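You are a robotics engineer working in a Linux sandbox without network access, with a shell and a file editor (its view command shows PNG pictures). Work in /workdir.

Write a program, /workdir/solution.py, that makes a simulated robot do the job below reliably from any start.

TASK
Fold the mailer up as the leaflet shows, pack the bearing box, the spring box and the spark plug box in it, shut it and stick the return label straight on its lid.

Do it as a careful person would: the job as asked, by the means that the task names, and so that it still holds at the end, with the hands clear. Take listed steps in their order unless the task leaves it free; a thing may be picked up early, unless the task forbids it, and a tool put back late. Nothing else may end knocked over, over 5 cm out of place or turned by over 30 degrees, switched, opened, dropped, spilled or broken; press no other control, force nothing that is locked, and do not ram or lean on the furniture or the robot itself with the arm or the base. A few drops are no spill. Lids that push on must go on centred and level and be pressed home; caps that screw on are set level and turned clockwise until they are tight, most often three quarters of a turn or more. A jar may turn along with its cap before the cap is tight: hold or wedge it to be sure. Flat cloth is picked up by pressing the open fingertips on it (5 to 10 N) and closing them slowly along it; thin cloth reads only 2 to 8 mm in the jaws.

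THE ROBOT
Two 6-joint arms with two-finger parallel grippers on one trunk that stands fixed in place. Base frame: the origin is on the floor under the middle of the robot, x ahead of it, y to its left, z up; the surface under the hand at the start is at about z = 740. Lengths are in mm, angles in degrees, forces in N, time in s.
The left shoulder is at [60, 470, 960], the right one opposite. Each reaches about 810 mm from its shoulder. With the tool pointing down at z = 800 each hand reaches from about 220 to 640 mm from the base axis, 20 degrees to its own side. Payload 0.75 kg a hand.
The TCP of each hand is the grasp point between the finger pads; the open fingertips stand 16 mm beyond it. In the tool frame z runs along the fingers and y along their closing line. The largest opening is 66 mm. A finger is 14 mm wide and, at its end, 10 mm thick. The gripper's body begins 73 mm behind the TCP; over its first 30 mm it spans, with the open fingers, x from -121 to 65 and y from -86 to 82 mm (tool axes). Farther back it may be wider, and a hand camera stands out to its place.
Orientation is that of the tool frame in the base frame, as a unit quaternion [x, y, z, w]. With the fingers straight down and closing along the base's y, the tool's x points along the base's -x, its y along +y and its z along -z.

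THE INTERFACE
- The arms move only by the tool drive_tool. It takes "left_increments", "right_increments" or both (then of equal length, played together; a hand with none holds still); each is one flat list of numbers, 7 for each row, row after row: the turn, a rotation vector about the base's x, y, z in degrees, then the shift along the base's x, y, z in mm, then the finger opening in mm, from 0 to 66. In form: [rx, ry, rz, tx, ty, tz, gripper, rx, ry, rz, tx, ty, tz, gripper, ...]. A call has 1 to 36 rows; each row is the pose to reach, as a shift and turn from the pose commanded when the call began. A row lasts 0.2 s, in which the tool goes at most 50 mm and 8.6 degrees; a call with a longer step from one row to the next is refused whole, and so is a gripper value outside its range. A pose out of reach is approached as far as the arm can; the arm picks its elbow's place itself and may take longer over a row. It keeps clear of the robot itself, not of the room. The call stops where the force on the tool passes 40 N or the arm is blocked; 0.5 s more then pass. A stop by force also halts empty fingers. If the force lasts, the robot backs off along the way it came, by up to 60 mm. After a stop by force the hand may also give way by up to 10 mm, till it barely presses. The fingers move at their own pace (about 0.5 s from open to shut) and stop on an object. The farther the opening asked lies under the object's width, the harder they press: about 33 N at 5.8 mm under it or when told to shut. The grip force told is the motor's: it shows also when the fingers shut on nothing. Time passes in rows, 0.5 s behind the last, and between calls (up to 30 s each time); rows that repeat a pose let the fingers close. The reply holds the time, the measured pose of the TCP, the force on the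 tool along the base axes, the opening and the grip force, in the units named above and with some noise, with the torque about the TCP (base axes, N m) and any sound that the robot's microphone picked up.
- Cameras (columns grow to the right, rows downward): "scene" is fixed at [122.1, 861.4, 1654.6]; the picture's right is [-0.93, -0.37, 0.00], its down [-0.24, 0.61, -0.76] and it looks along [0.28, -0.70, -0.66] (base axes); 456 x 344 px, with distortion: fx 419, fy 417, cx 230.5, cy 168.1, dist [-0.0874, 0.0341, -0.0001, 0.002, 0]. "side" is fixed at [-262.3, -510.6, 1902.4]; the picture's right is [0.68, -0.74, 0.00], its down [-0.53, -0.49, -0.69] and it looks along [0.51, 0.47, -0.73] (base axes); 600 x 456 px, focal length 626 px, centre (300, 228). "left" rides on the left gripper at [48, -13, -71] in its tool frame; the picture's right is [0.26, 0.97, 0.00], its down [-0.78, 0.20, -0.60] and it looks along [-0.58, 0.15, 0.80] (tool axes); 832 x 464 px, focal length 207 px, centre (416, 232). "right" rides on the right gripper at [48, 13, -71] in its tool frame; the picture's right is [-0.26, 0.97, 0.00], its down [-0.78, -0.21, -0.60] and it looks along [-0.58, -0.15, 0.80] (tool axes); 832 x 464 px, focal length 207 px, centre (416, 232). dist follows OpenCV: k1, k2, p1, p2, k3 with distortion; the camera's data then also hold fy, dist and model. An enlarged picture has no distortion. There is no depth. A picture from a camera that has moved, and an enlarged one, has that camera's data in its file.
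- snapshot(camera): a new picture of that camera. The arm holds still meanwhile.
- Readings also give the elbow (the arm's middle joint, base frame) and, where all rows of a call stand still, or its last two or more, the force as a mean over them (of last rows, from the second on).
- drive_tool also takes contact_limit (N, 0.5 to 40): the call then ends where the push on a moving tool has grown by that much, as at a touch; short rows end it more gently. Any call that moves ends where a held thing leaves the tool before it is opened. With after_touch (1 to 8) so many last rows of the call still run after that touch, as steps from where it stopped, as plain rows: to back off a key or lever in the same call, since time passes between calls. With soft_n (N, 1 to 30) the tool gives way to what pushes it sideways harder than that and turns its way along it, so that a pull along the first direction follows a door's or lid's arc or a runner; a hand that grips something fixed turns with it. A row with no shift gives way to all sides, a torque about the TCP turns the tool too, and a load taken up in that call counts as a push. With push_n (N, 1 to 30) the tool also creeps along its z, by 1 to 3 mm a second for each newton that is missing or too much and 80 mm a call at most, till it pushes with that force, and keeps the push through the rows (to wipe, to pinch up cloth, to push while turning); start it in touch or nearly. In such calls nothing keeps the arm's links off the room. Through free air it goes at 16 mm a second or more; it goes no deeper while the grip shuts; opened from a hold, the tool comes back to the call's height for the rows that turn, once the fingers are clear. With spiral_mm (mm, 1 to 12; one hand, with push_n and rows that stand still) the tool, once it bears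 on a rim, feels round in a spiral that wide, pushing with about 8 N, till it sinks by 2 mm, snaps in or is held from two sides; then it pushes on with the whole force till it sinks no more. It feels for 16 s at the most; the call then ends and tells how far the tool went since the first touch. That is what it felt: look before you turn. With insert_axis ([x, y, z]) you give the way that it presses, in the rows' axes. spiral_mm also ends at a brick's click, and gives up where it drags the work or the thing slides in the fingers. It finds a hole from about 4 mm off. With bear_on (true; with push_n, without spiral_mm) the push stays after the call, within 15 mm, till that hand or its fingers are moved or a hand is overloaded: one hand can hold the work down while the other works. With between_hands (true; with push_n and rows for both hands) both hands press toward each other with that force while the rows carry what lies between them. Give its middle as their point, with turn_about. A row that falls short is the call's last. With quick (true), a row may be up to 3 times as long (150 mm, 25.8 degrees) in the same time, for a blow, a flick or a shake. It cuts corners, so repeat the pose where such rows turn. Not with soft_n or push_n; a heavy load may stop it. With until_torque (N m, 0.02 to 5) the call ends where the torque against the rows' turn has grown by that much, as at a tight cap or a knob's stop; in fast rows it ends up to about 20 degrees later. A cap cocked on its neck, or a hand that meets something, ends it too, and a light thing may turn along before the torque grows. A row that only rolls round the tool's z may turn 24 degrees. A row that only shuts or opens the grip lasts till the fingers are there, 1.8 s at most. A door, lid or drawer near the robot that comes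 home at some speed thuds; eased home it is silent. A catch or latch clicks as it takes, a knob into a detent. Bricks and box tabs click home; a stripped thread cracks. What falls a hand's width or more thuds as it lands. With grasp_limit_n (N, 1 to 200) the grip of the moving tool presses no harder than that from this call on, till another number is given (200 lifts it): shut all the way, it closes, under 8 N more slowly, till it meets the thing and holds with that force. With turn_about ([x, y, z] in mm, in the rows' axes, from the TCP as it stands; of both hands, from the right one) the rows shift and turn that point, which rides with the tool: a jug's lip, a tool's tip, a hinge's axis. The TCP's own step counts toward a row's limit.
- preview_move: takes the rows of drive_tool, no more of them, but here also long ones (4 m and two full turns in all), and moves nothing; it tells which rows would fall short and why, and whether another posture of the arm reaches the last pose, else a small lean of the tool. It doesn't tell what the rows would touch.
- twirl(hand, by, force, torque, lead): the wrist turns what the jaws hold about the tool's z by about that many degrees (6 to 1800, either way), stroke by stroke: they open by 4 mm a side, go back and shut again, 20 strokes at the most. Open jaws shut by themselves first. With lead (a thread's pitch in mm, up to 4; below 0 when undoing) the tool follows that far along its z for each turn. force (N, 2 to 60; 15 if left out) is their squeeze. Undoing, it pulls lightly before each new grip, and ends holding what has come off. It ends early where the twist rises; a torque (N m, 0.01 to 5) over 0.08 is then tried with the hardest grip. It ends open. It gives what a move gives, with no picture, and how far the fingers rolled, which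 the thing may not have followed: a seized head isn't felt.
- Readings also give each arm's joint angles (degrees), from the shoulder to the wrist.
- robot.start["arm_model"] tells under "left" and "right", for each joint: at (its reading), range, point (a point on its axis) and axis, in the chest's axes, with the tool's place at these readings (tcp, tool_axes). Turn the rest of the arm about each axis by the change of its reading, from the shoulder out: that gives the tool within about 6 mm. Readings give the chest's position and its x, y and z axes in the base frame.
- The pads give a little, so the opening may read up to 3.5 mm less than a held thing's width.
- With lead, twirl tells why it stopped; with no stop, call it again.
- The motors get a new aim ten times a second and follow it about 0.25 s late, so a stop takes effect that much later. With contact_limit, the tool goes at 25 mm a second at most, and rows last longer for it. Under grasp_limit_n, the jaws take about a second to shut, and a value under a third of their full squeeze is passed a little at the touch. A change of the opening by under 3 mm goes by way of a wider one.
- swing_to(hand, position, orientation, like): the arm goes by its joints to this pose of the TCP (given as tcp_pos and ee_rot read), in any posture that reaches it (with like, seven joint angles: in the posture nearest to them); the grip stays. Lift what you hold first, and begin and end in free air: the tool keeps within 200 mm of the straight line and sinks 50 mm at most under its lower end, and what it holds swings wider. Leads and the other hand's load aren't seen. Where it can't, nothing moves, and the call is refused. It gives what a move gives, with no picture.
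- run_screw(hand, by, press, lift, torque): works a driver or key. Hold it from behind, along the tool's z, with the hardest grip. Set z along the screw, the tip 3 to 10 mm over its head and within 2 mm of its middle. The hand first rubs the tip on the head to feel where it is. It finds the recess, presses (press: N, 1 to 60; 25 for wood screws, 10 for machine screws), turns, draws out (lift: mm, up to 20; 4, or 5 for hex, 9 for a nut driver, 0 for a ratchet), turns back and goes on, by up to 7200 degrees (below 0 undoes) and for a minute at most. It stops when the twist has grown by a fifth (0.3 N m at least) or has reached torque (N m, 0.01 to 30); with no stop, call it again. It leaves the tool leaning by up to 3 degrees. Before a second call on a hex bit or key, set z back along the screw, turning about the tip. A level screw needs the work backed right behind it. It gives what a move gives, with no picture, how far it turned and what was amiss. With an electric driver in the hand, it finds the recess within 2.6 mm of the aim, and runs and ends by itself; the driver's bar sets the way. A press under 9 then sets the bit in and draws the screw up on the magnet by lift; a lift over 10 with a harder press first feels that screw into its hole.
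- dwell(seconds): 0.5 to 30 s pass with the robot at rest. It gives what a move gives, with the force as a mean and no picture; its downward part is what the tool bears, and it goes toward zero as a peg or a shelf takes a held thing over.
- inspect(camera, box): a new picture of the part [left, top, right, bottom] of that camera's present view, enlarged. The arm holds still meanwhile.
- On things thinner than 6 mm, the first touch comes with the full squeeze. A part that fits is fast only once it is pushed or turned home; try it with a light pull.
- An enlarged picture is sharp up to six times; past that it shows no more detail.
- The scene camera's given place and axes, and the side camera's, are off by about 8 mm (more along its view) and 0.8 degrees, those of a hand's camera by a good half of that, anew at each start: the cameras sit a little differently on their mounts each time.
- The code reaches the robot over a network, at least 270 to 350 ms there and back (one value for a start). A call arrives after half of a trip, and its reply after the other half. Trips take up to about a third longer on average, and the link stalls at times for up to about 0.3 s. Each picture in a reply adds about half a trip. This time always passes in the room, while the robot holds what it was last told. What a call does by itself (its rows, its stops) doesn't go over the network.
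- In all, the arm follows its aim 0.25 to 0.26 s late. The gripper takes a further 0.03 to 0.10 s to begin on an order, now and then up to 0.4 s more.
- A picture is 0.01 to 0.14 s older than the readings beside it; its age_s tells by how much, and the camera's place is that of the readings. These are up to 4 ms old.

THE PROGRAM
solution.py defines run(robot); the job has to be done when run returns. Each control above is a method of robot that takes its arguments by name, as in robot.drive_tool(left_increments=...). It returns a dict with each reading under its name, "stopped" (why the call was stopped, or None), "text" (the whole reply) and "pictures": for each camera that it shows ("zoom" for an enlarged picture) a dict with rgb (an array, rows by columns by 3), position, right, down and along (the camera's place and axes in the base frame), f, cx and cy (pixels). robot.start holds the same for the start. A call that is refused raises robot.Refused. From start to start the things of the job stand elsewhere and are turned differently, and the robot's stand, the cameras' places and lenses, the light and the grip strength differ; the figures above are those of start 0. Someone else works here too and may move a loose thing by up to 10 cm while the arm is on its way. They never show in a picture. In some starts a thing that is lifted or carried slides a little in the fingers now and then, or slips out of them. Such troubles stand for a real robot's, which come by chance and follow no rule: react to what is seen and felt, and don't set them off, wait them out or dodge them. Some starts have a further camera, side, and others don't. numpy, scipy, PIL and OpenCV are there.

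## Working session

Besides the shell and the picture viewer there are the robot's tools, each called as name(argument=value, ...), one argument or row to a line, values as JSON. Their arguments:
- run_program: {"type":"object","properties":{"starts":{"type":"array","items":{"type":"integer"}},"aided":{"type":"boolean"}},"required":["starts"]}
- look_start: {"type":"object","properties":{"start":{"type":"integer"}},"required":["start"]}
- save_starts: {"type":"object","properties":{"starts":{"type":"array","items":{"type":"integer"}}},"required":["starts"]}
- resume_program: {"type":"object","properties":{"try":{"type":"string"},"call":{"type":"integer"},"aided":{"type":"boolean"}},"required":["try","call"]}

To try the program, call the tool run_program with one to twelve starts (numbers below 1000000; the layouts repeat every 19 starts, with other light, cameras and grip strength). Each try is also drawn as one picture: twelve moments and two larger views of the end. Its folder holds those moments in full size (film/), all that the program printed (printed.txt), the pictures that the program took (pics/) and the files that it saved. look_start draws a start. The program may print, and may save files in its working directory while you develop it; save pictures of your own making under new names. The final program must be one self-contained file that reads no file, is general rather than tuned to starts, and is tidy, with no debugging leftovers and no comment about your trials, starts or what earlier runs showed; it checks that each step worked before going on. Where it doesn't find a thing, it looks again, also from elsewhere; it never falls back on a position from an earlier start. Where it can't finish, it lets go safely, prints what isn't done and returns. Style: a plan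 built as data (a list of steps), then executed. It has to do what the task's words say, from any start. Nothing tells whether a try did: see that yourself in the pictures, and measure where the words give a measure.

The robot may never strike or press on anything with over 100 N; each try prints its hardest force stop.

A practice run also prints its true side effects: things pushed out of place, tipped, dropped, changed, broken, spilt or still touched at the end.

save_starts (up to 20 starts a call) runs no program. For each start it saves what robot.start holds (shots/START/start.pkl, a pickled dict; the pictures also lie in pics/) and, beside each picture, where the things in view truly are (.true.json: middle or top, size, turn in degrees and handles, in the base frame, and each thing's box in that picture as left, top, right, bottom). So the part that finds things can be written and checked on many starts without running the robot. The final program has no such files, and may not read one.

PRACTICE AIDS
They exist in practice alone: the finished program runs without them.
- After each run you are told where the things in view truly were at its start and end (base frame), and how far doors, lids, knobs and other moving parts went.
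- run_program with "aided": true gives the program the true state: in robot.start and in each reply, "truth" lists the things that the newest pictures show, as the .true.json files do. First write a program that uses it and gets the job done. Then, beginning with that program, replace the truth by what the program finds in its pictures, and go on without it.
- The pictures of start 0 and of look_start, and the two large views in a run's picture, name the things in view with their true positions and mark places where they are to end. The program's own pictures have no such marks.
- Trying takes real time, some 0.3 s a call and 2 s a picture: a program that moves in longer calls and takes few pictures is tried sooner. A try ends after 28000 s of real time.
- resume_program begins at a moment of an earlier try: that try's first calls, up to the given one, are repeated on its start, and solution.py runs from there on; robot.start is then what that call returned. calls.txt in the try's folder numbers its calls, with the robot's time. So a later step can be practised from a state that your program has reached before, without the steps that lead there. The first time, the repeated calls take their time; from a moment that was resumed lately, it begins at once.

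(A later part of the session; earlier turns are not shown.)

```bash
cd /workdir; ls; ls s w; wc -l s/* w/*.py
```

```text
pics
runs
s
shots
solution.py
start0
w
s:
a_geo.py
b_bot.py
d_fold.py
x_dev.py
x_dry.py
x_run.py
x_steps.py

w:
a.png
b.png
cal.py
dry.py
exp.py
f.txt
fits.pkl
geo.py
kin.py
last.sh
lib0.py
lib1.py
mk.py
mont.py
o1.txt
o2.txt
p.sh
steps_walls.py
t.py
t2.py
t3.py
  267 s/a_geo.py
  151 s/b_bot.py
  257 s/d_fold.py
   55 s/x_dev.py
   78 s/x_dry.py
   28 s/x_run.py
    9 s/x_steps.py
   62 w/cal.py
   25 w/dry.py
   19 w/exp.py
   15 w/geo.py
   26 w/kin.py
  107 w/lib0.py
  169 w/lib1.py
   14 w/mk.py
   14 w/mont.py
    4 w/steps_walls.py
   29 w/t.py
   21 w/t2.py
    7 w/t3.py
 1357 total
```

```bash
cd /workdir; cat s/a_geo.py s/b_bot.py
```

```text
import itertools
import re

import cv2
import numpy as np
from scipy.ndimage import map_coordinates
from scipy.optimize import least_squares
from scipy.spatial import ConvexHull
from scipy.spatial.transform import Rotation

HANDS = ('left', 'right')
TABLE = 740.0
X, Y, Z = np.eye(3)


class Failed(Exception):
    """A step did not come off."""


# ---------------------------------------------------------------- geometry

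def vec(*a):
    return np.array(a, float).ravel()


def unit(v):
    v = np.asarray(v, float)
    return v / np.linalg.norm(v)


def sind(a):
    return np.sin(np.radians(a))


def cosd(a):
    return np.cos(np.radians(a))


def wrap(a, period=360):
    return (a + period / 2) % period - period / 2


def turn(rotvec):
    """Matrix of a rotation vector in degrees."""
    return cv2.Rodrigues(np.radians(np.asarray(rotvec, float)))[0]


def rotvec(R):
    return np.degrees(Rotation.from_matrix(R).as_rotvec())


def aim(body, camera):
    """Tool axes, from the way from fingertips to wrist and the side that the camera is on."""
    z = -unit(body)
    x = unit(vec(camera) - z * (z @ vec(camera)))
    return np.column_stack([x, np.cross(z, x), z])


def lean(x, y):
    """The direction that leans from the vertical by these angles toward x and y."""
    return unit([np.tan(np.radians(x)), np.tan(np.radians(y)), 1])


def polar(azimuth, elevation=0):
    return vec(cosd(elevation) * cosd(azimuth), cosd(elevation) * sind(azimuth), sind(elevation))


def slant(azimuth, elevation, roll, side=1):
    """Tool axes with the wrist that way from the fingertips and the camera below, or their mirror image."""
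    return aim(polar(azimuth, elevation) * (side, 1, 1), -Z) @ turn(Z * roll * side)


class Frame:
    """A place and heading on the table."""

    def __init__(self, x=0, y=0, yaw=0, z=TABLE):
        self.origin, self.yaw, self.R = vec(x, y, z), yaw, turn(Z * yaw)

    def out(self, p):
        return self.origin + np.asarray(p, float) @ self.R.T

    def into(self, p):
        return (np.asarray(p, float) - self.origin) @ self.R


WORLD = Frame(z=0)


# ---------------------------------------------------------------- the arms

TIP, FINGER, FLANK = 16.0, 9.0, 0.27
SHOULDER = {'left': vec(60, 470, 960), 'right': vec(60, -470, 960)}
SENSE = {'left': vec(-1, 1, 1, -1, 1, -1), 'right': np.ones(6)}
UPPER_ARM, FOREARM, HAND = vec(59.55, 0, 300), 300.0, 199.8
Q_MIN = np.radians([-175, -104, 2, -175, -105, -175])
Q_MAX = np.radians([175, 70, 178, 175, 126, 175])
STIFFNESS = vec(180, 260, 500, 70, 280, 10)


def about_y(a):
    c, s = np.cos(a), np.sin(a)
    return np.array([[c, 0, s], [0, 1, 0], [-s, 0, c]])


def about_z(a):
    c, s = np.cos(a), np.sin(a)
    return np.array([[c, -s, 0], [s, c, 0], [0, 0, 1]])


def chain(hand, q):
    """TCP, tool axes, and a point and the direction of each joint's axis."""
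    R0 = about_z(q[0])
    R1 = R0 @ about_y(q[1])
    R2 = R1 @ about_y(q[2])
    R3 = R2 @ about_z(q[3])
    R4 = R3 @ about_y(q[4])
    R = R4 @ about_z(q[5])
    shoulder = SHOULDER[hand]
    elbow = shoulder + R1 @ UPPER_ARM
    wrist = elbow + R2[:, 2] * FOREARM
    points = np.array([shoulder, shoulder, elbow, wrist, wrist, wrist])
    axes = np.array([Z, R0[:, 1], R0[:, 1], R2[:, 2], R3[:, 1], R4[:, 2]])
    return wrist + R[:, 2] * HAND, R, points, axes


def forward(hand, q):
    return chain(hand, q)[:2]


def inverse(hand, p, R, near=None):
    """Joint angles for a TCP pose, or None out of reach."""
    w = p - R[:, 2] * HAND - SHOULDER[hand]
    upper, crook = np.linalg.norm(UPPER_ARM), np.arctan2(UPPER_ARM[0], UPPER_ARM[2])
    c = (w @ w - upper ** 2 - FOREARM ** 2) / (2 * upper * FOREARM)
    if abs(c) > 1:
        return None
    waist, bend = np.arctan2(w[1], w[0]), np.arccos(c)
    shoulder = (np.arctan2(np.hypot(w[0], w[1]), w[2]) - crook
                - np.arctan2(FOREARM * np.sin(bend), upper + FOREARM * c))
    W = (about_z(waist) @ about_y(shoulder + bend + crook)).T @ R
    options = [vec(waist, shoulder, bend + crook, np.arctan2(s * W[1, 2], s * W[0, 2]),
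                   s * np.arccos(np.clip(W[2, 2], -1, 1)), np.arctan2(s * W[2, 1], -s * W[2, 0]))
               for s in (1, -1)]
    if near is None:
        return min(options, key=lambda q: abs(q[3]) + 0.3 * abs(q[5]) + 9 * (leeway(q) < 5))
    return min(options, key=lambda q: abs(q - near).sum())


def leeway(q):
    """Degrees to the nearest joint limit or to the stretched elbow."""
    if q is None:
        return -1.0
    return np.degrees(min((q - Q_MIN).min(), (Q_MAX - q).min(), q[2] - np.radians(20)))


def droop(hand, q):
    """How far the joints sag under the arm's weight, and how far they trail for friction."""
    _, R, points, axes = chain(hand, q)
    shoulder, elbow, wrist = points[[0, 2, 3]]
    torque = np.zeros(6)
    for mass, centre, joint in ((0.79, shoulder + (elbow - shoulder) * 0.85, 1),
                                (0.32, elbow + (wrist - elbow) * 0.35, 2),
                                (0.41, elbow + (wrist - elbow) * 0.85, 3),
                                (0.115, wrist + R[:, 2] * 47, 4),
                                (0.65, wrist + R[:, 2] * 95 - R[:, 0] * 12, 5)):
        arm = centre - points[:joint + 1]
        torque[:joint + 1] += (axes[:joint + 1, 1] * arm[:, 0] - axes[:joint + 1, 0] * arm[:, 1]) * mass * 0.00981
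    sag = torque * vec(0, 0.18, 0.125, 1, 0.6, 2.8)
    play = vec(0.17, 0.43, 0.3, 0.25, 0.33, 0.2) + abs(torque) * vec(0, 0.095, 0.04, 0, 0, 0)
    return np.radians(sag), np.radians(play)


def give(hand, q, force):
    """How far beyond their place the joints are aimed for the fingertips to push with this force."""
    p, R, points, axes = chain(hand, q)
    return np.cross(axes, (p + R[:, 2] * TIP - points) / 1000) @ force / STIFFNESS


def block(x, y, z):
    return np.array(list(itertools.product(x, y, z)), float)


def gripper_parts(opening):
    """The corners of the gripper's convex parts, in tool axes from between the fingertips."""
    parts = []
    for s in (1, -1):
        parts.append(np.vstack([block((-w, w), (s * (opening / 2 + a), s * (opening / 2 + b)), [-d])
                                for d, w, a, b in ((0, 6.5, 0, 9), (30, 16, 0, 17), (66, 28, 4, 28), (89, 28, 4, 28))]))
    return parts + [block((-25, 25), (-86, 86), (-120, -89)), block((25, 68), (-28, 28), (-115, -82)),
                    block((-121, -25), (-25, 25), (-155, -102)), block((-35, 35), (-42, 42), (-240, -120))]


# ---------------------------------------------------------------- the mailer

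def mirrored(half):
    return list(half) + [(-x, y) for x, y in half[::-1]]


def make_panels():
    """name: (parent, point on the hinge, the way it points when flat, outline), in the flat blank."""
    notch = [(0.01, -109), (5, -110.3), (9, -114), (10.5, -119.5)]
    panels = {
        'base': (None, (0, 0), (0, 1), mirrored([(103.3, -56.5), (103.3, 56.5)])),
        'front': ('base', (0, -56.5), (0, -1), mirrored(notch + [(100, -119.5), (100, -56.5)])),
        'back': ('base', (0, 56.5), (0, 1), mirrored([(100, 56.5), (100, 119.5)])),
        'lid': ('back', (0, 119.5), (0, 1), mirrored([(92, 119.5), (92, 229.5)])),
        'tuck': ('lid', (0, 229.5), (0, 1),
                 mirrored([(87, 229.5), (87, 265), (84, 275), (77, 282.5), (66.5, 285.5)])),
    }
    ear = [(100, 60), (148.5, 60), (151.5, 63), (151.5, 101.5), (127, 115), (100, 117.5)]
    edge = [(173.1, -53.5), (233, -50.5), (233, -40), (236, -38), (236, -20), (233, -18)]
    side = {
        'outer': ('base', 103.3, [(103.3, -57.5), (166.2, -57.5), (166.2, 57.5), (103.3, 57.5)]),
        'top': ('outer', 166.2, [(166.2, -53.5), (173.1, -53.5), (173.1, 53.5), (166.2, 53.5)]),
        'inner': ('top', 173.1, edge + [(x, -y) for x, y in edge[::-1]]),
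        'front ear': ('front', 100, [(x, -y) for x, y in ear[::-1]]),
        'back ear': ('back', 100, ear),
        'wing': ('lid', 92, [(92, 122.5), (100, 122.5), (110, 127), (122, 136), (135, 152), (145, 168),
                             (145, 203), (92, 222)]),
    }
    for hand, s in SIDE.items():
        for name, (parent, x, outline) in side.items():
            panels[f'{hand} {name}'] = (f'{hand} {parent}' if parent in side else parent, (s * x, 0), (s, 0),
                                        [(s * a, b) for a, b in outline[::s]])
    return {name: (parent, vec(*at, CARD / 2), vec(*way, 0), np.array([(*p, CARD / 2) for p in outline]))
            for name, (parent, at, way, outline) in panels.items()}


CARD = 3.0
SIDE = {'left': -1, 'right': 1}
OTHER = {'left': 'right', 'right': 'left'}
PANELS = make_panels()


def fold_up(angles):
    """For each panel the rotation and shift from the flat blank, in the mailer's frame."""
    placed = {'base': (np.eye(3), np.zeros(3))}
    for name, (parent, at, way, _) in PANELS.items():
        if parent:
            R0, t0 = placed[parent]
            R = turn(vec(way[1], -way[0], 0) * angles.get(name, 0))
            placed[name] = R0 @ R, t0 + R0 @ (at - R @ at)
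    return placed


def pave(outline, step):
    """Points along a flat outline and over its inside."""
    rim = [a + (b - a) * t for a, b in zip(outline, np.roll(outline, -1, 0))
           for t in np.linspace(0, 1, int(np.linalg.norm(b - a) / step) + 1, endpoint=False)]
    low, high, flat = outline.min(0), outline.max(0), outline[:, :2].astype(np.float32)
    return np.array(rim + [(x, y, low[2]) for x in np.arange(low[0], high[0], step) for y in np.arange(low[1], high[1], step)
                           if cv2.pointPolygonTest(flat, (float(x), float(y)), False) > 0])


FACES = {name: pave(outline, 2) - Z * CARD / 2 for name, (*_, outline) in PANELS.items()}
SHUT_FINGERS = np.unique(ConvexHull(np.vstack(gripper_parts(0)[:2])).equations.round(5), axis=0)


def stand_off(p, R, points, way):
    """How far along `way` the shut fingers at p must move to just touch these points."""
    depth = (points - p) @ R @ SHUT_FINGERS[:, :3].T + SHUT_FINGERS[:, 3]
    rate = SHUT_FINGERS[:, :3] @ (way @ R)
    rate = np.where(abs(rate) < 1e-6, 1e-6, rate)
    enter = np.where(rate > 0, depth / rate, -np.inf).max(1)
    leave = np.where(rate < 0, depth / rate, np.inf).min(1)
    return leave[leave > enter].max()


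# ---------------------------------------------------------------- moving

class Key:
    """A pose to pass through, in the frame of the move.

    p: where the point `at` (tool axes, from between the fingertips) goes; R: tool axes; grip: the opening;
    push: the force that the fingertips exert; rows: how long it takes; swing: go there by the joints.
    """

    def __init__(self, p=None, R=None, grip=None, push=(0, 0, 0), rows=None, at=(0, 0, 0), swing=False):
        self.p, self.R, self.grip, self.push = p, R, grip, vec(push)
        self.rows, self.at, self.swing = rows, vec(at), swing


class Arm:
    """What is known of one arm: the errors of its readings, and what it was last told."""

    def __init__(self, hand):
        self.hand, self.offset, self.trail = hand, np.zeros(6), np.zeros(6)
        self.command = self.q = self.push = self.grip = self.adrift = None

    def read(self, reply):
        """The joint angles as the motors read them."""
        h = self.hand
        near = np.radians(np.delete(reply[h + '_joint angles'], 2)) * SENSE[h]
        q = inverse(h, vec(reply[h + '_tcp_pos']), Rotation.from_quat(reply[h + '_ee_rot']).as_matrix(), near)
        return near if q is None else q

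    def tips(self, q=None):
        """The point between the fingertips and the tool axes; by default where they were last sent."""
        p, R = forward(self.hand, self.q if q is None else q)
        return p + R[:, 2] * TIP, R

    def route(self, frame, keys):
        """Joint angles, push and opening for each row through these keys."""
        h, q, push, grip, rows = self.hand, self.q, self.push, self.grip, []
        for key in keys:
            p0, R0 = self.tips(q)
            R1 = R0 if key.R is None else frame.R @ key.R
            p1 = p0 if key.p is None else frame.out(key.p) - R1 @ key.at
            push1, grip1, q0 = frame.R @ key.push, grip if key.grip is None else key.grip, q
            if key.swing:
                q1 = inverse(h, p1 - R1[:, 2] * TIP, R1)
                if leeway(q1) < 0:
                    raise Failed(f'the {h} hand cannot reach {np.round(p1)}')
                n = key.rows or int(np.degrees(abs(q1 - q0) * vec(0.25, 0.25, 0.2, 0.14, 0.16, 0.13)).max() * 1.3) + 2
            else:
                spin = rotvec(R1 @ R0.T)
                n = key.rows or int(max(np.linalg.norm(p1 - p0) / 25, np.linalg.norm(spin) / 5)) + 1
            for t in np.arange(1, n + 1) / n:
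                if key.swing:
                    q = q0 + (q1 - q0) * t
                else:
                    R = turn(spin * t) @ R0
                    near, q = q, inverse(h, p0 + (p1 - p0) * t - R[:, 2] * TIP, R, q)
                    if leeway(q) < 0 or abs(q - near).max() > 1:
                        raise Failed(f'the {h} hand cannot go straight to {np.round(p1)}')
                rows.append((q, push + (push1 - push) * t, grip + (grip1 - grip) * t if key.rows else grip1))
            push, grip = push1, grip1
        return rows

    def advance(self, q, push, grip):
        """The pose and opening to command so that the soft joints come to rest at q."""
        h = self.hand
        load = give(h, q, push)
        self.trail = np.clip(self.trail + np.degrees(q + load - self.q - give(h, q, self.push)) / 0.08, -1, 1)
        self.q, self.push, self.grip = q, push, grip
        sag, play = droop(h, q)
        return (*forward(h, q - self.offset - sag + play * self.trail + load), grip)


class Motion:
    """Both arms, driven in true coordinates."""

    def __init__(self, robot):
        self.robot, self.reply = robot, robot.start
        self.arms = {h: Arm(h) for h in HANDS}

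    def anchor(self, hand):
        """Make the command known by aiming the arm at where it stands."""
        arm = self.arms[hand]
        q = arm.read(self.reply)
        p, R = arm.command = forward(hand, q - droop(hand, q)[0])
        try:
            self.reply = self.robot.swing_to(hand=hand, position=list(p), orientation=list(Rotation.from_matrix(R).as_quat()),
                                             like=self.reply[hand + '_joint angles'])
            arm.adrift = False
        except self.robot.Refused:
            arm.adrift = True
        return q

    def settle(self, hand):
        """Start afresh from where the arm stands."""
        arm = self.arms[hand]
        arm.q, arm.push, arm.trail = self.anchor(hand) + arm.offset, np.zeros(3), np.zeros(6)
        if arm.grip is None:
            arm.grip = float(np.clip(self.reply[hand + '_opening'], 0, 66))

    def measured(self, hand):
        arm = self.arms[hand]
        return arm.tips(arm.read(self.reply) + arm.offset)

    def opening(self, hand):
        return self.reply[hand + '_opening']

    def go(self, frame, keys, carrying=False):
        """Play the keys of one hand or both together. Unless carrying, what leaves the jaws is no reason to stop."""
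        routes = {h: self.arms[h].route(frame, k) for h, k in keys.items() if k}
        rows = [{h: self.arms[h].advance(*r[min(i, len(r) - 1)]) for h, r in routes.items()}
                for i in range(max(map(len, routes.values())))]
        while rows:
            rows = self.paced(rows)
            count = -(-len(rows) // -(-len(rows) // 36))
            why = self.send(rows[:count])
            if why and not carrying and 'left the tool' in why:
                count = int(re.search(r'row (\d+)', why)[1]) - 1
                idle = {h: (*arm.command, arm.grip) for h, arm in self.arms.items()}
                rows = [{**idle, **row} for row in rows]
                for h in HANDS:
                    self.anchor(h)
            elif why:
                for h in HANDS:
                    self.settle(h)
                raise Failed(why)
            rows = rows[count:]

    def paced(self, rows):
        """The rows, with more put in wherever a step would be too long."""
        last, paced = {h: self.arms[h].command for h in rows[0]}, []
        for row in rows:
            steps = {h: (p - last[h][0], rotvec(R @ last[h][1].T)) for h, (p, R, _) in row.items()}
            n = int(max(max(np.linalg.norm(d) / 49, np.linalg.norm(r) / 8.5) for d, r in steps.values())) + 1
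            paced += [{h: (last[h][0] + d * t, turn(r * t) @ last[h][1], row[h][2]) for h, (d, r) in steps.items()}
                      for t in np.arange(1, n + 1) / n]
            last = row
        return paced

    def send(self, rows):
        """One call; tells why it ended early, if it did."""
        increments = {}
        for h in rows[0]:
            p0, R0 = self.arms[h].command
            increments[h + '_increments'] = [float(v) for p, R, grip in (row[h] for row in rows)
                                             for v in (*rotvec(R @ R0.T), *(p - p0), grip)]
            self.arms[h].command = rows[-1][h][:2]
        self.reply = self.robot.drive_tool(**increments)
        return self.reply['stopped'] or next((line for line in self.reply['text'].splitlines() if 'out of reach' in line), None)

    def wait(self, seconds):
        self.reply = self.robot.dwell(seconds=seconds)
```

```bash
cd /workdir; cat s/d_fold.py
```

```text
# ---------------------------------------------------------------- folding

HOME = (345, 50, -90)
PRESS = 26.0


def along(a, points):
    """Linear interpolation in a table of {angle: value}."""
    return vec([np.interp(a, list(points), column) for column in np.array([vec(v) for v in points.values()]).T])


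class Flap:
    """A flap on a level hinge, as the flank of the shut fingers lifts it by its edge.

    hinge: a point on the hinge; way: where the flap points when flat; reach: from there to the edge;
    stiff: the force that bends it; tilt: {angle: the hand's lean}; camera: the side that the camera is on.
    """

    def __init__(self, hinge, way, reach, stiff, tilt, camera):
        self.hinge, self.way, self.reach = vec(*hinge, CARD / 2), way, reach
        self.stiff, self.tilt, self.camera = stiff, tilt, camera

    def key(self, a, depth=0, gap=0, rise=0, squeeze=0, bend=0, down=0, rows=2, swing=False):
        """The edge lies `depth` up the flank; once the flap leans over, the fingertip bears on its face."""
        out, round_ = self.way * cosd(a) + Z * sind(a), Z * cosd(a) - self.way * sind(a)
        R = aim(lean(*along(a, self.tilt)), self.camera)
        flank = -np.sign(R[:, 1] @ self.way)
        over = (R[:, 1] * flank * FLANK - R[:, 2]) @ round_ < 0
        r, depth = (self.reach - depth, 0) if over else (self.reach, depth)
        return Key(self.hinge + out * r - round_ * CARD / 2 + self.way * gap + Z * rise, R, 0,
                   (round_ * bend - out * squeeze) * self.stiff - Z * down, rows,
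                   (0, flank * (FINGER + FLANK * depth), -depth), swing)


LID_FLAP = Flap((-113, 56.5), Y, 158, 1.8, {0: (-4, -8), 25: (-13, 0), 50: (-20, 12), 80: (-26, 14)}, -X + Y * 0.3)


class Folding:
    """The moves on the mailer. Poses are in its frame: x to its right, y toward the lid, z up from the table."""

    def go(self, **keys):
        self.m.go(self.mailer, keys)

    def where(self, hand):
        p, R = self.m.arms[hand].tips()
        return self.mailer.into(p), self.mailer.R.T @ R

    def parked(self, hand, grip=0):
        s = SIDE[hand]
        return Key((s * 250, -40, 170), aim(lean(s * 10, -5), X * s + Y * 0.3), grip, swing=True)

    def hold(self, hand, spot, tilt, camera):
        """Press the blank to the table at this spot."""
        body, p = lean(*tilt), vec(*spot, CARD + 1.5)
        R = aim(body, camera)
        return [Key((SIDE[hand] * 190, -25, 110), R, 0, swing=True), Key(p + body * 80 + Z * 8), Key(p + Z * 8),
                Key(p, rows=2), Key(p, push=-Z * PRESS, rows=3)]

    def release(self, hand):
        p, R = self.where(hand)
        return [Key(rows=2), Key(p + Z * 12, rows=2), Key(p + Z * 12 - R[:, 2] * 80), Key((SIDE[hand] * 190, -25, 110))]

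    def clamp(self, hand):
        """Take the front wall in the jaws and press the tray to the table with it."""
        s = SIDE[hand]
        p, R = vec(s * 42, -56.5, 45), aim(lean(s * 36, 0), -s * X)
        return [Key((s * 190, -60, 150), R, 44, swing=True), Key(p + (s * 25, -4, 45)), Key(p - Y * 4), Key(p, grip=0, rows=5),
                Key(rows=2), Key(push=-Z * 15, rows=3)]

    def unclamp(self, hand):
        s, p = SIDE[hand], self.where(hand)[0]
        return [Key(rows=3), Key(grip=24, rows=3), Key(p + (s * 25, 0, 45), rows=4), Key((s * 190, -60, 150)), self.parked(hand)]

    def both(self, hand, keys):
        """Play these keys while the holding hand takes up their sideways push."""
        press = Z * self.m.arms[OTHER[hand]].push[2]
        self.go(**{hand: keys, OTHER[hand]: [Key(push=press - k.push * (0.8, 0.8, 0), rows=k.rows) for k in keys]})

    def drag(self, goal, spots):
        """Slide the blank to this place under two fingertips, each on the one of these spots farthest to its side."""
        start = self.mailer
        spin, shift = wrap(goal.yaw - start.yaw), goal.origin - start.origin
        n = int(np.hypot(np.linalg.norm(shift) / 4.5, spin / 1.3)) + 3
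        frames = [Frame(*(start.origin + shift * t)[:2], start.yaw + spin * t) for t in np.linspace(0, 1, n)]
        paths = [np.array([f.out((*spot, CARD + 3.5)) for f in frames]) for spot in spots]
        keys = {}
        for hand, s in SIDE.items():
            path = max(paths, key=lambda p: -s * p[:, 1].mean() - 5 * max(0, 245 - p[:, 0].min(), p[:, 0].max() - 520))
            R = aim(lean(3, -s * 25), -X)
            keys[hand] = ([Key(path[0] + Z * 10, R, 0), Key(path[0], rows=2), Key(path[0], push=-Z * 20, rows=3)]
                          + [Key(b, push=unit(b - a + 1e-6) * 11 - Z * 20, rows=1) for a, b in zip(path, path[1:])])
            keys[hand] += [Key(path[-1], push=keys[hand][-1].push, rows=2), Key(path[-1], rows=3), Key(path[-1] + Z * 80)]
        self.m.go(WORLD, {h: [Key(k[0].p + Z * 80, k[0].R, 0, swing=True)] for h, k in keys.items()})
        self.m.go(WORLD, keys)
        self.mailer = goal

    def nick(self, hand, flap, squeeze, angle=34):
        """Slide the fingertip along the table up to the edge and lift it by friction, so that it stays a little up."""
        self.go(**{hand: [flap.key(0, gap=8, rise=60, rows=None, swing=True), flap.key(0, gap=8, rise=8, rows=None),
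                          flap.key(0, gap=6, rise=2), flap.key(0, gap=5, down=3)]})
        self.both(hand, [flap.key(0, squeeze=squeeze / 2, down=3, rows=3), flap.key(0, squeeze=squeeze, down=2, rows=2),
                         flap.key(0, squeeze=squeeze)]
                  + [flap.key(a, squeeze=squeeze, bend=min(a / 14, 1)) for a in angle * vec(0.08, 0.18, 0.32, 0.5, 0.75, 1)]
                  + [flap.key(angle * 0.7, squeeze=squeeze * 0.7, bend=0.6), flap.key(angle * 0.45, squeeze=0.5),
                     flap.key(angle * 0.45, gap=12)])

    def carry(self, hand, flap, start, end, depth, squeeze=2.5):
        """Reach down behind the raised edge and bend the flap on to this angle."""
        self.go(**{hand: [flap.key(start, depth, gap=12, rows=None)]})
        self.both(hand, [flap.key(start, depth, squeeze=squeeze / 2, rows=3)]
                  + [flap.key(a, depth, squeeze=squeeze * np.interp(a, (35, 75), (1, 0)), bend=min((a - start) / 25, 1))
                     for a in np.linspace(start, end, int((end - start) / 11) + 2)[1:]])

    def ease(self, hand, flap, start, end, depth):
        """Let the flap come back to rest against the finger, and leave it."""
        self.both(hand, [flap.key(a, depth, rows=1) for a in np.linspace(start, end, int((start - end) / 9) + 2)[1:]]
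                  + [flap.key(end, depth, gap=12), flap.key(end, depth, gap=15, rise=depth + 25)])

    def front_wall(self):
        self.go(left=self.hold('left', (20, 26), (-15, 13), X), right=[self.parked('right')])
        flap = Flap((88, -56.5), -Y, 63, 4.5, {0: (0, 10), 34: (3, 8), 60: (9, 5), 100: (18, -5), 143: (18, -12)}, X)
        self.nick('right', flap, 2.7)
        self.check()
        self.carry('right', flap, 11, 100, 9)
        self.ease('right', flap, 100, 45, 9)
        self.check()

    def back_wall(self):
        self.go(left=self.release('left') + [self.parked('left')], right=[self.parked('right')])
        self.go(right=self.hold('right', (0, -1), (11, -9), Y))
        flap = LID_FLAP
        self.nick('left', flap, 3.8, 40)
        self.check()
        self.carry('left', flap, 5.5, 84, 12, 2.2)
        self.check()
        self.ease('left', flap, 84, 30, 12)
        self.check()

    def bear(self, panel, angles, spot, R, gap=0, force=2, rows=2, beside=()):
        """The shut fingers bear on the outer face of a panel, or of those beside it, with their tips at this spot."""
        placed = fold_up(angles)
        Rf, tf = placed[panel]
        p, normal = Rf @ vec(*spot, 0) + tf, Rf[:, 2]
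        off = stand_off(p, R, np.vstack([FACES[name] @ placed[name][0].T + placed[name][1] for name in (panel, *beside)]), -normal)
        return Key(p - normal * (off + gap), R, 0, normal * (0 if gap else force), rows)

    def set_back_wall(self):
        self.go(right=self.release('right')[:3] + self.hold('right', (205, 0), (20, 0), -X))
        rest = self.angles['back']
        start = LID_FLAP.key(rest, 13, gap=12, rows=None)

        def key(a, bend=1, **how):
            x, y, bent, force, *tilt = along(a, {90: (-114, 198, 8, 2, -32, 22), 105: (-104, 176, 7, 2.5, -40, 24),
                                                 120: (-88, 148, 5, 3, -44, 26), 134: (-72, 112, 0, 5, -38, 24),
                                                 140: (-70, 109, 0, 5.5, -34, 20), 144: (-70, 109, 0, 10, -33, 19)})
            return self.bear('back', {'back': a, 'lid': bent * bend}, (x, y), aim(lean(*tilt), LID_FLAP.camera),
                             force=force, beside=['lid', 'left wing'], **how)
        self.go(left=[Key(start.p + (-30, 10, 40), start.R, 0, swing=True), start])
        self.both('left', [LID_FLAP.key(a, 13, squeeze=np.interp(a, (35, 75), (1, 0)), bend=(a - rest) / (85 - rest))
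                           for a in np.linspace(rest, 85, 7)] + [key(a) for a in (92, 100, 107, 114, 120, 125, 130, 134, 140, 144)])
        self.check()
        self.m.wait(15)
        end = key(82, 0, gap=12)
        self.go(left=[key(a, 0, gap=1, rows=1) for a in np.linspace(142, 88, 11)] + [end, Key(end.p + (-90, 0, 30)), self.parked('left')])
        self.check()

    def nudge_back_wall(self, hand):
        """Folding the ears has pushed the back wall out: stand it up again."""
        s = SIDE[hand]

        def key(a, **how):
            return self.bear(f'{hand} wing', {'back': a, 'lid': 3}, (s * 122, 178), slant(9, 20, 5, s), force=1, **how)
        start, end = key(66, gap=8), key(82, gap=8, rows=4)
        self.go(**{hand: [Key(start.p + (s * 90, 0, 30), start.R, 0, swing=True), start] + [key(a) for a in (72, 80, 88, 93, 93)]
                   + [end, Key(end.p + (s * 90, 0, 30)), self.parked(hand)]})
        self.check()

    def set_front_wall(self):
        flap = Flap((45, -56.5), -Y, 63, 4.5, {45: (-10, 3), 75: (-15, 0), 100: (-15, -11), 125: (-15, -24), 151: (-20, -32)}, -X)
        rest = self.angles['front']
        start = flap.key(rest, 10, gap=12, rows=None)
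        self.go(left=[Key(start.p + (-130, 10, 90), start.R, 0, swing=True), Key(start.p + (0, 0, 50), at=start.at), start])
        self.both('left', [flap.key(a, 10, bend=np.interp(a, (rest, 100, 140, 151), (0.1, 1, 1, 1.7)),
                                    squeeze=np.interp(a, (40, 80), (0.5, 0))) for a in np.linspace(rest, 151, 12)])
        self.check()
        self.m.wait(15)
        self.ease('left', flap, 151, 80, 10)
        self.check()

    def fold_ear(self, hand, wall, angle=155):
        s, w, ear = SIDE[hand], 1 if wall == 'back' else -1, f'{hand} {wall} ear'
        poses = {'front': {0: (-1, 47, 50), 80: (-12, 48, 3), 155: (0, 43, 21)},
                 'back': {0: (0, 42, -60), 80: (-20, 42, 6), 155: (-21, 37, -3)}}[wall]

        def key(a, **how):
            return self.bear(ear, {**self.angles, ear: a}, (s * (138 - w * 4), w * 74), slant(*along(a, poses), s), **how)
        start = key(self.angles.get(ear, 0), gap=10)
        self.go(**{hand: [Key(start.p + (s * 50, 0, 60), start.R, 0, swing=True), Key(start.p + (s * 20, 0, 10)), start]
                   + [key(a) for a in np.linspace(0, angle, 12)]})
        self.check()
        self.m.wait(15)
        end = key(80, gap=12)
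        self.go(**{hand: [key(a, gap=2, rows=1) for a in np.linspace(angle, 85, 8)] + [end, Key(end.p + (s * 60, 0, 30))]})
        self.check()

    def hook_side(self, hand):
        s = SIDE[hand]
        self.nick(hand, Flap((s * 169.7, -2), s * X, 63.3, 2.5, {0: (-s * 9, 0), 52: (-s * 7, 0)}, Y), 4, 52)
        self.check()

    def side_key(self, hand, outer, top, inner, reach, tilt, grip=0, force=0, squeeze=0, gap=0, rows=2):
        """The inner finger bears on the inner wall, its tip `reach` from that wall's hinge."""
        s, total = SIDE[hand], outer + top + inner
        Rf, tf = fold_up({f'{hand} outer': outer, f'{hand} top': top, f'{hand} inner': inner})[f'{hand} inner']
        R = turn(Y * s * tilt) @ aim(lean(0, -12), Y)
        depth = 60 - reach if total + tilt < 105 else 0
        flank = (FINGER + FLANK * depth) * np.interp(total + tilt, (170, 190), (1, 0))
        p = Rf @ vec(s * (173.1 + reach + depth), -4, 0) + tf + X * s * gap
        return Key(p, R, grip, Rf[:, 2] * force - Rf[:, 0] * s * squeeze, rows,
                   (0, -s * np.sign(R[0, 1]) * (grip / 2 + flank), -depth))

    def side_path(self, hand, table, rows=2):
        return [self.side_key(hand, *row, rows=rows) for (a, _), (b, n) in zip(table, table[1:])
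                for row in np.linspace(a, b, n + 1)[1:]]

    def raise_side(self, hand):
        s = SIDE[hand]
        start = self.side_key(hand, 0, 5, 11, 50, 4, gap=12, rows=None)
        self.go(**{hand: [start]})
        self.both(hand, self.side_path(hand, [((0, 5, 11, 50, 4, 0, 0, 0), 0), ((0, 5, 11, 50, 4, 0, 0, 6), 2),
                                              ((0, 18, 26, 50, 6, 0, 2, 5), 4), ((12, 20, 26, 50, 10, 0, 2, 3), 3),
                                              ((45, 22, 24, 49, 16, 0, 2, 1), 4)]))
        self.check()
        self.both(hand, self.side_path(hand, [((45, 22, 24, 49, 16, 0, 2, 1), 0), ((86, 26, 24, 36, 18, 56, 3, 0), 6)]))
        self.check()

    def roll_side(self, hand):
        s = SIDE[hand]
        path = [((86, 26, 24, 36, 18, 56, 3), 0), ((91, 50, 26, 38, 18, 56, 4), 3),
                ((91, 80, 28, 42, 12, 56, 3.5), 3), ((90, 90, 48, 45, 4, 44, 3.5), 3), ((90, 88, 70, 45, -2, 30, 4), 3)]
        self.go(**{hand: self.side_path(hand, path)})
        self.check()

        def key(tilt, grip, rows=3):
            return Key((s * 100, -5, 36), turn(Y * s * tilt) @ aim(lean(0, -12), Y), grip, rows=rows, at=(0, 0, -14))
        self.go(**{hand: [key(2, 15), key(5, 0), key(5, 0, 1), key(-9, 0, 5), key(-9, 0, 2), key(-3, 9), key(0, 13), key(0, 30)]})
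        self.check()

    def seat_side(self, hand):
        """Press on the fold till the tabs are home."""
        s = SIDE[hand]
        p, R = vec(s * 99, -6, 67.5), aim(lean(0, -12), Y)
        self.go(**{hand: [Key(p + (s, 0, 22), R), Key(p + Z * 15, grip=0, rows=4), Key(p + Z * 3, rows=3), Key(p, push=-Z * 28, rows=6),
                          Key(push=-Z * 28, rows=6), Key(p + Z * 2, rows=3), Key(p + (s * 20, 0, 50)), self.parked(hand)]})
        self.check()
```

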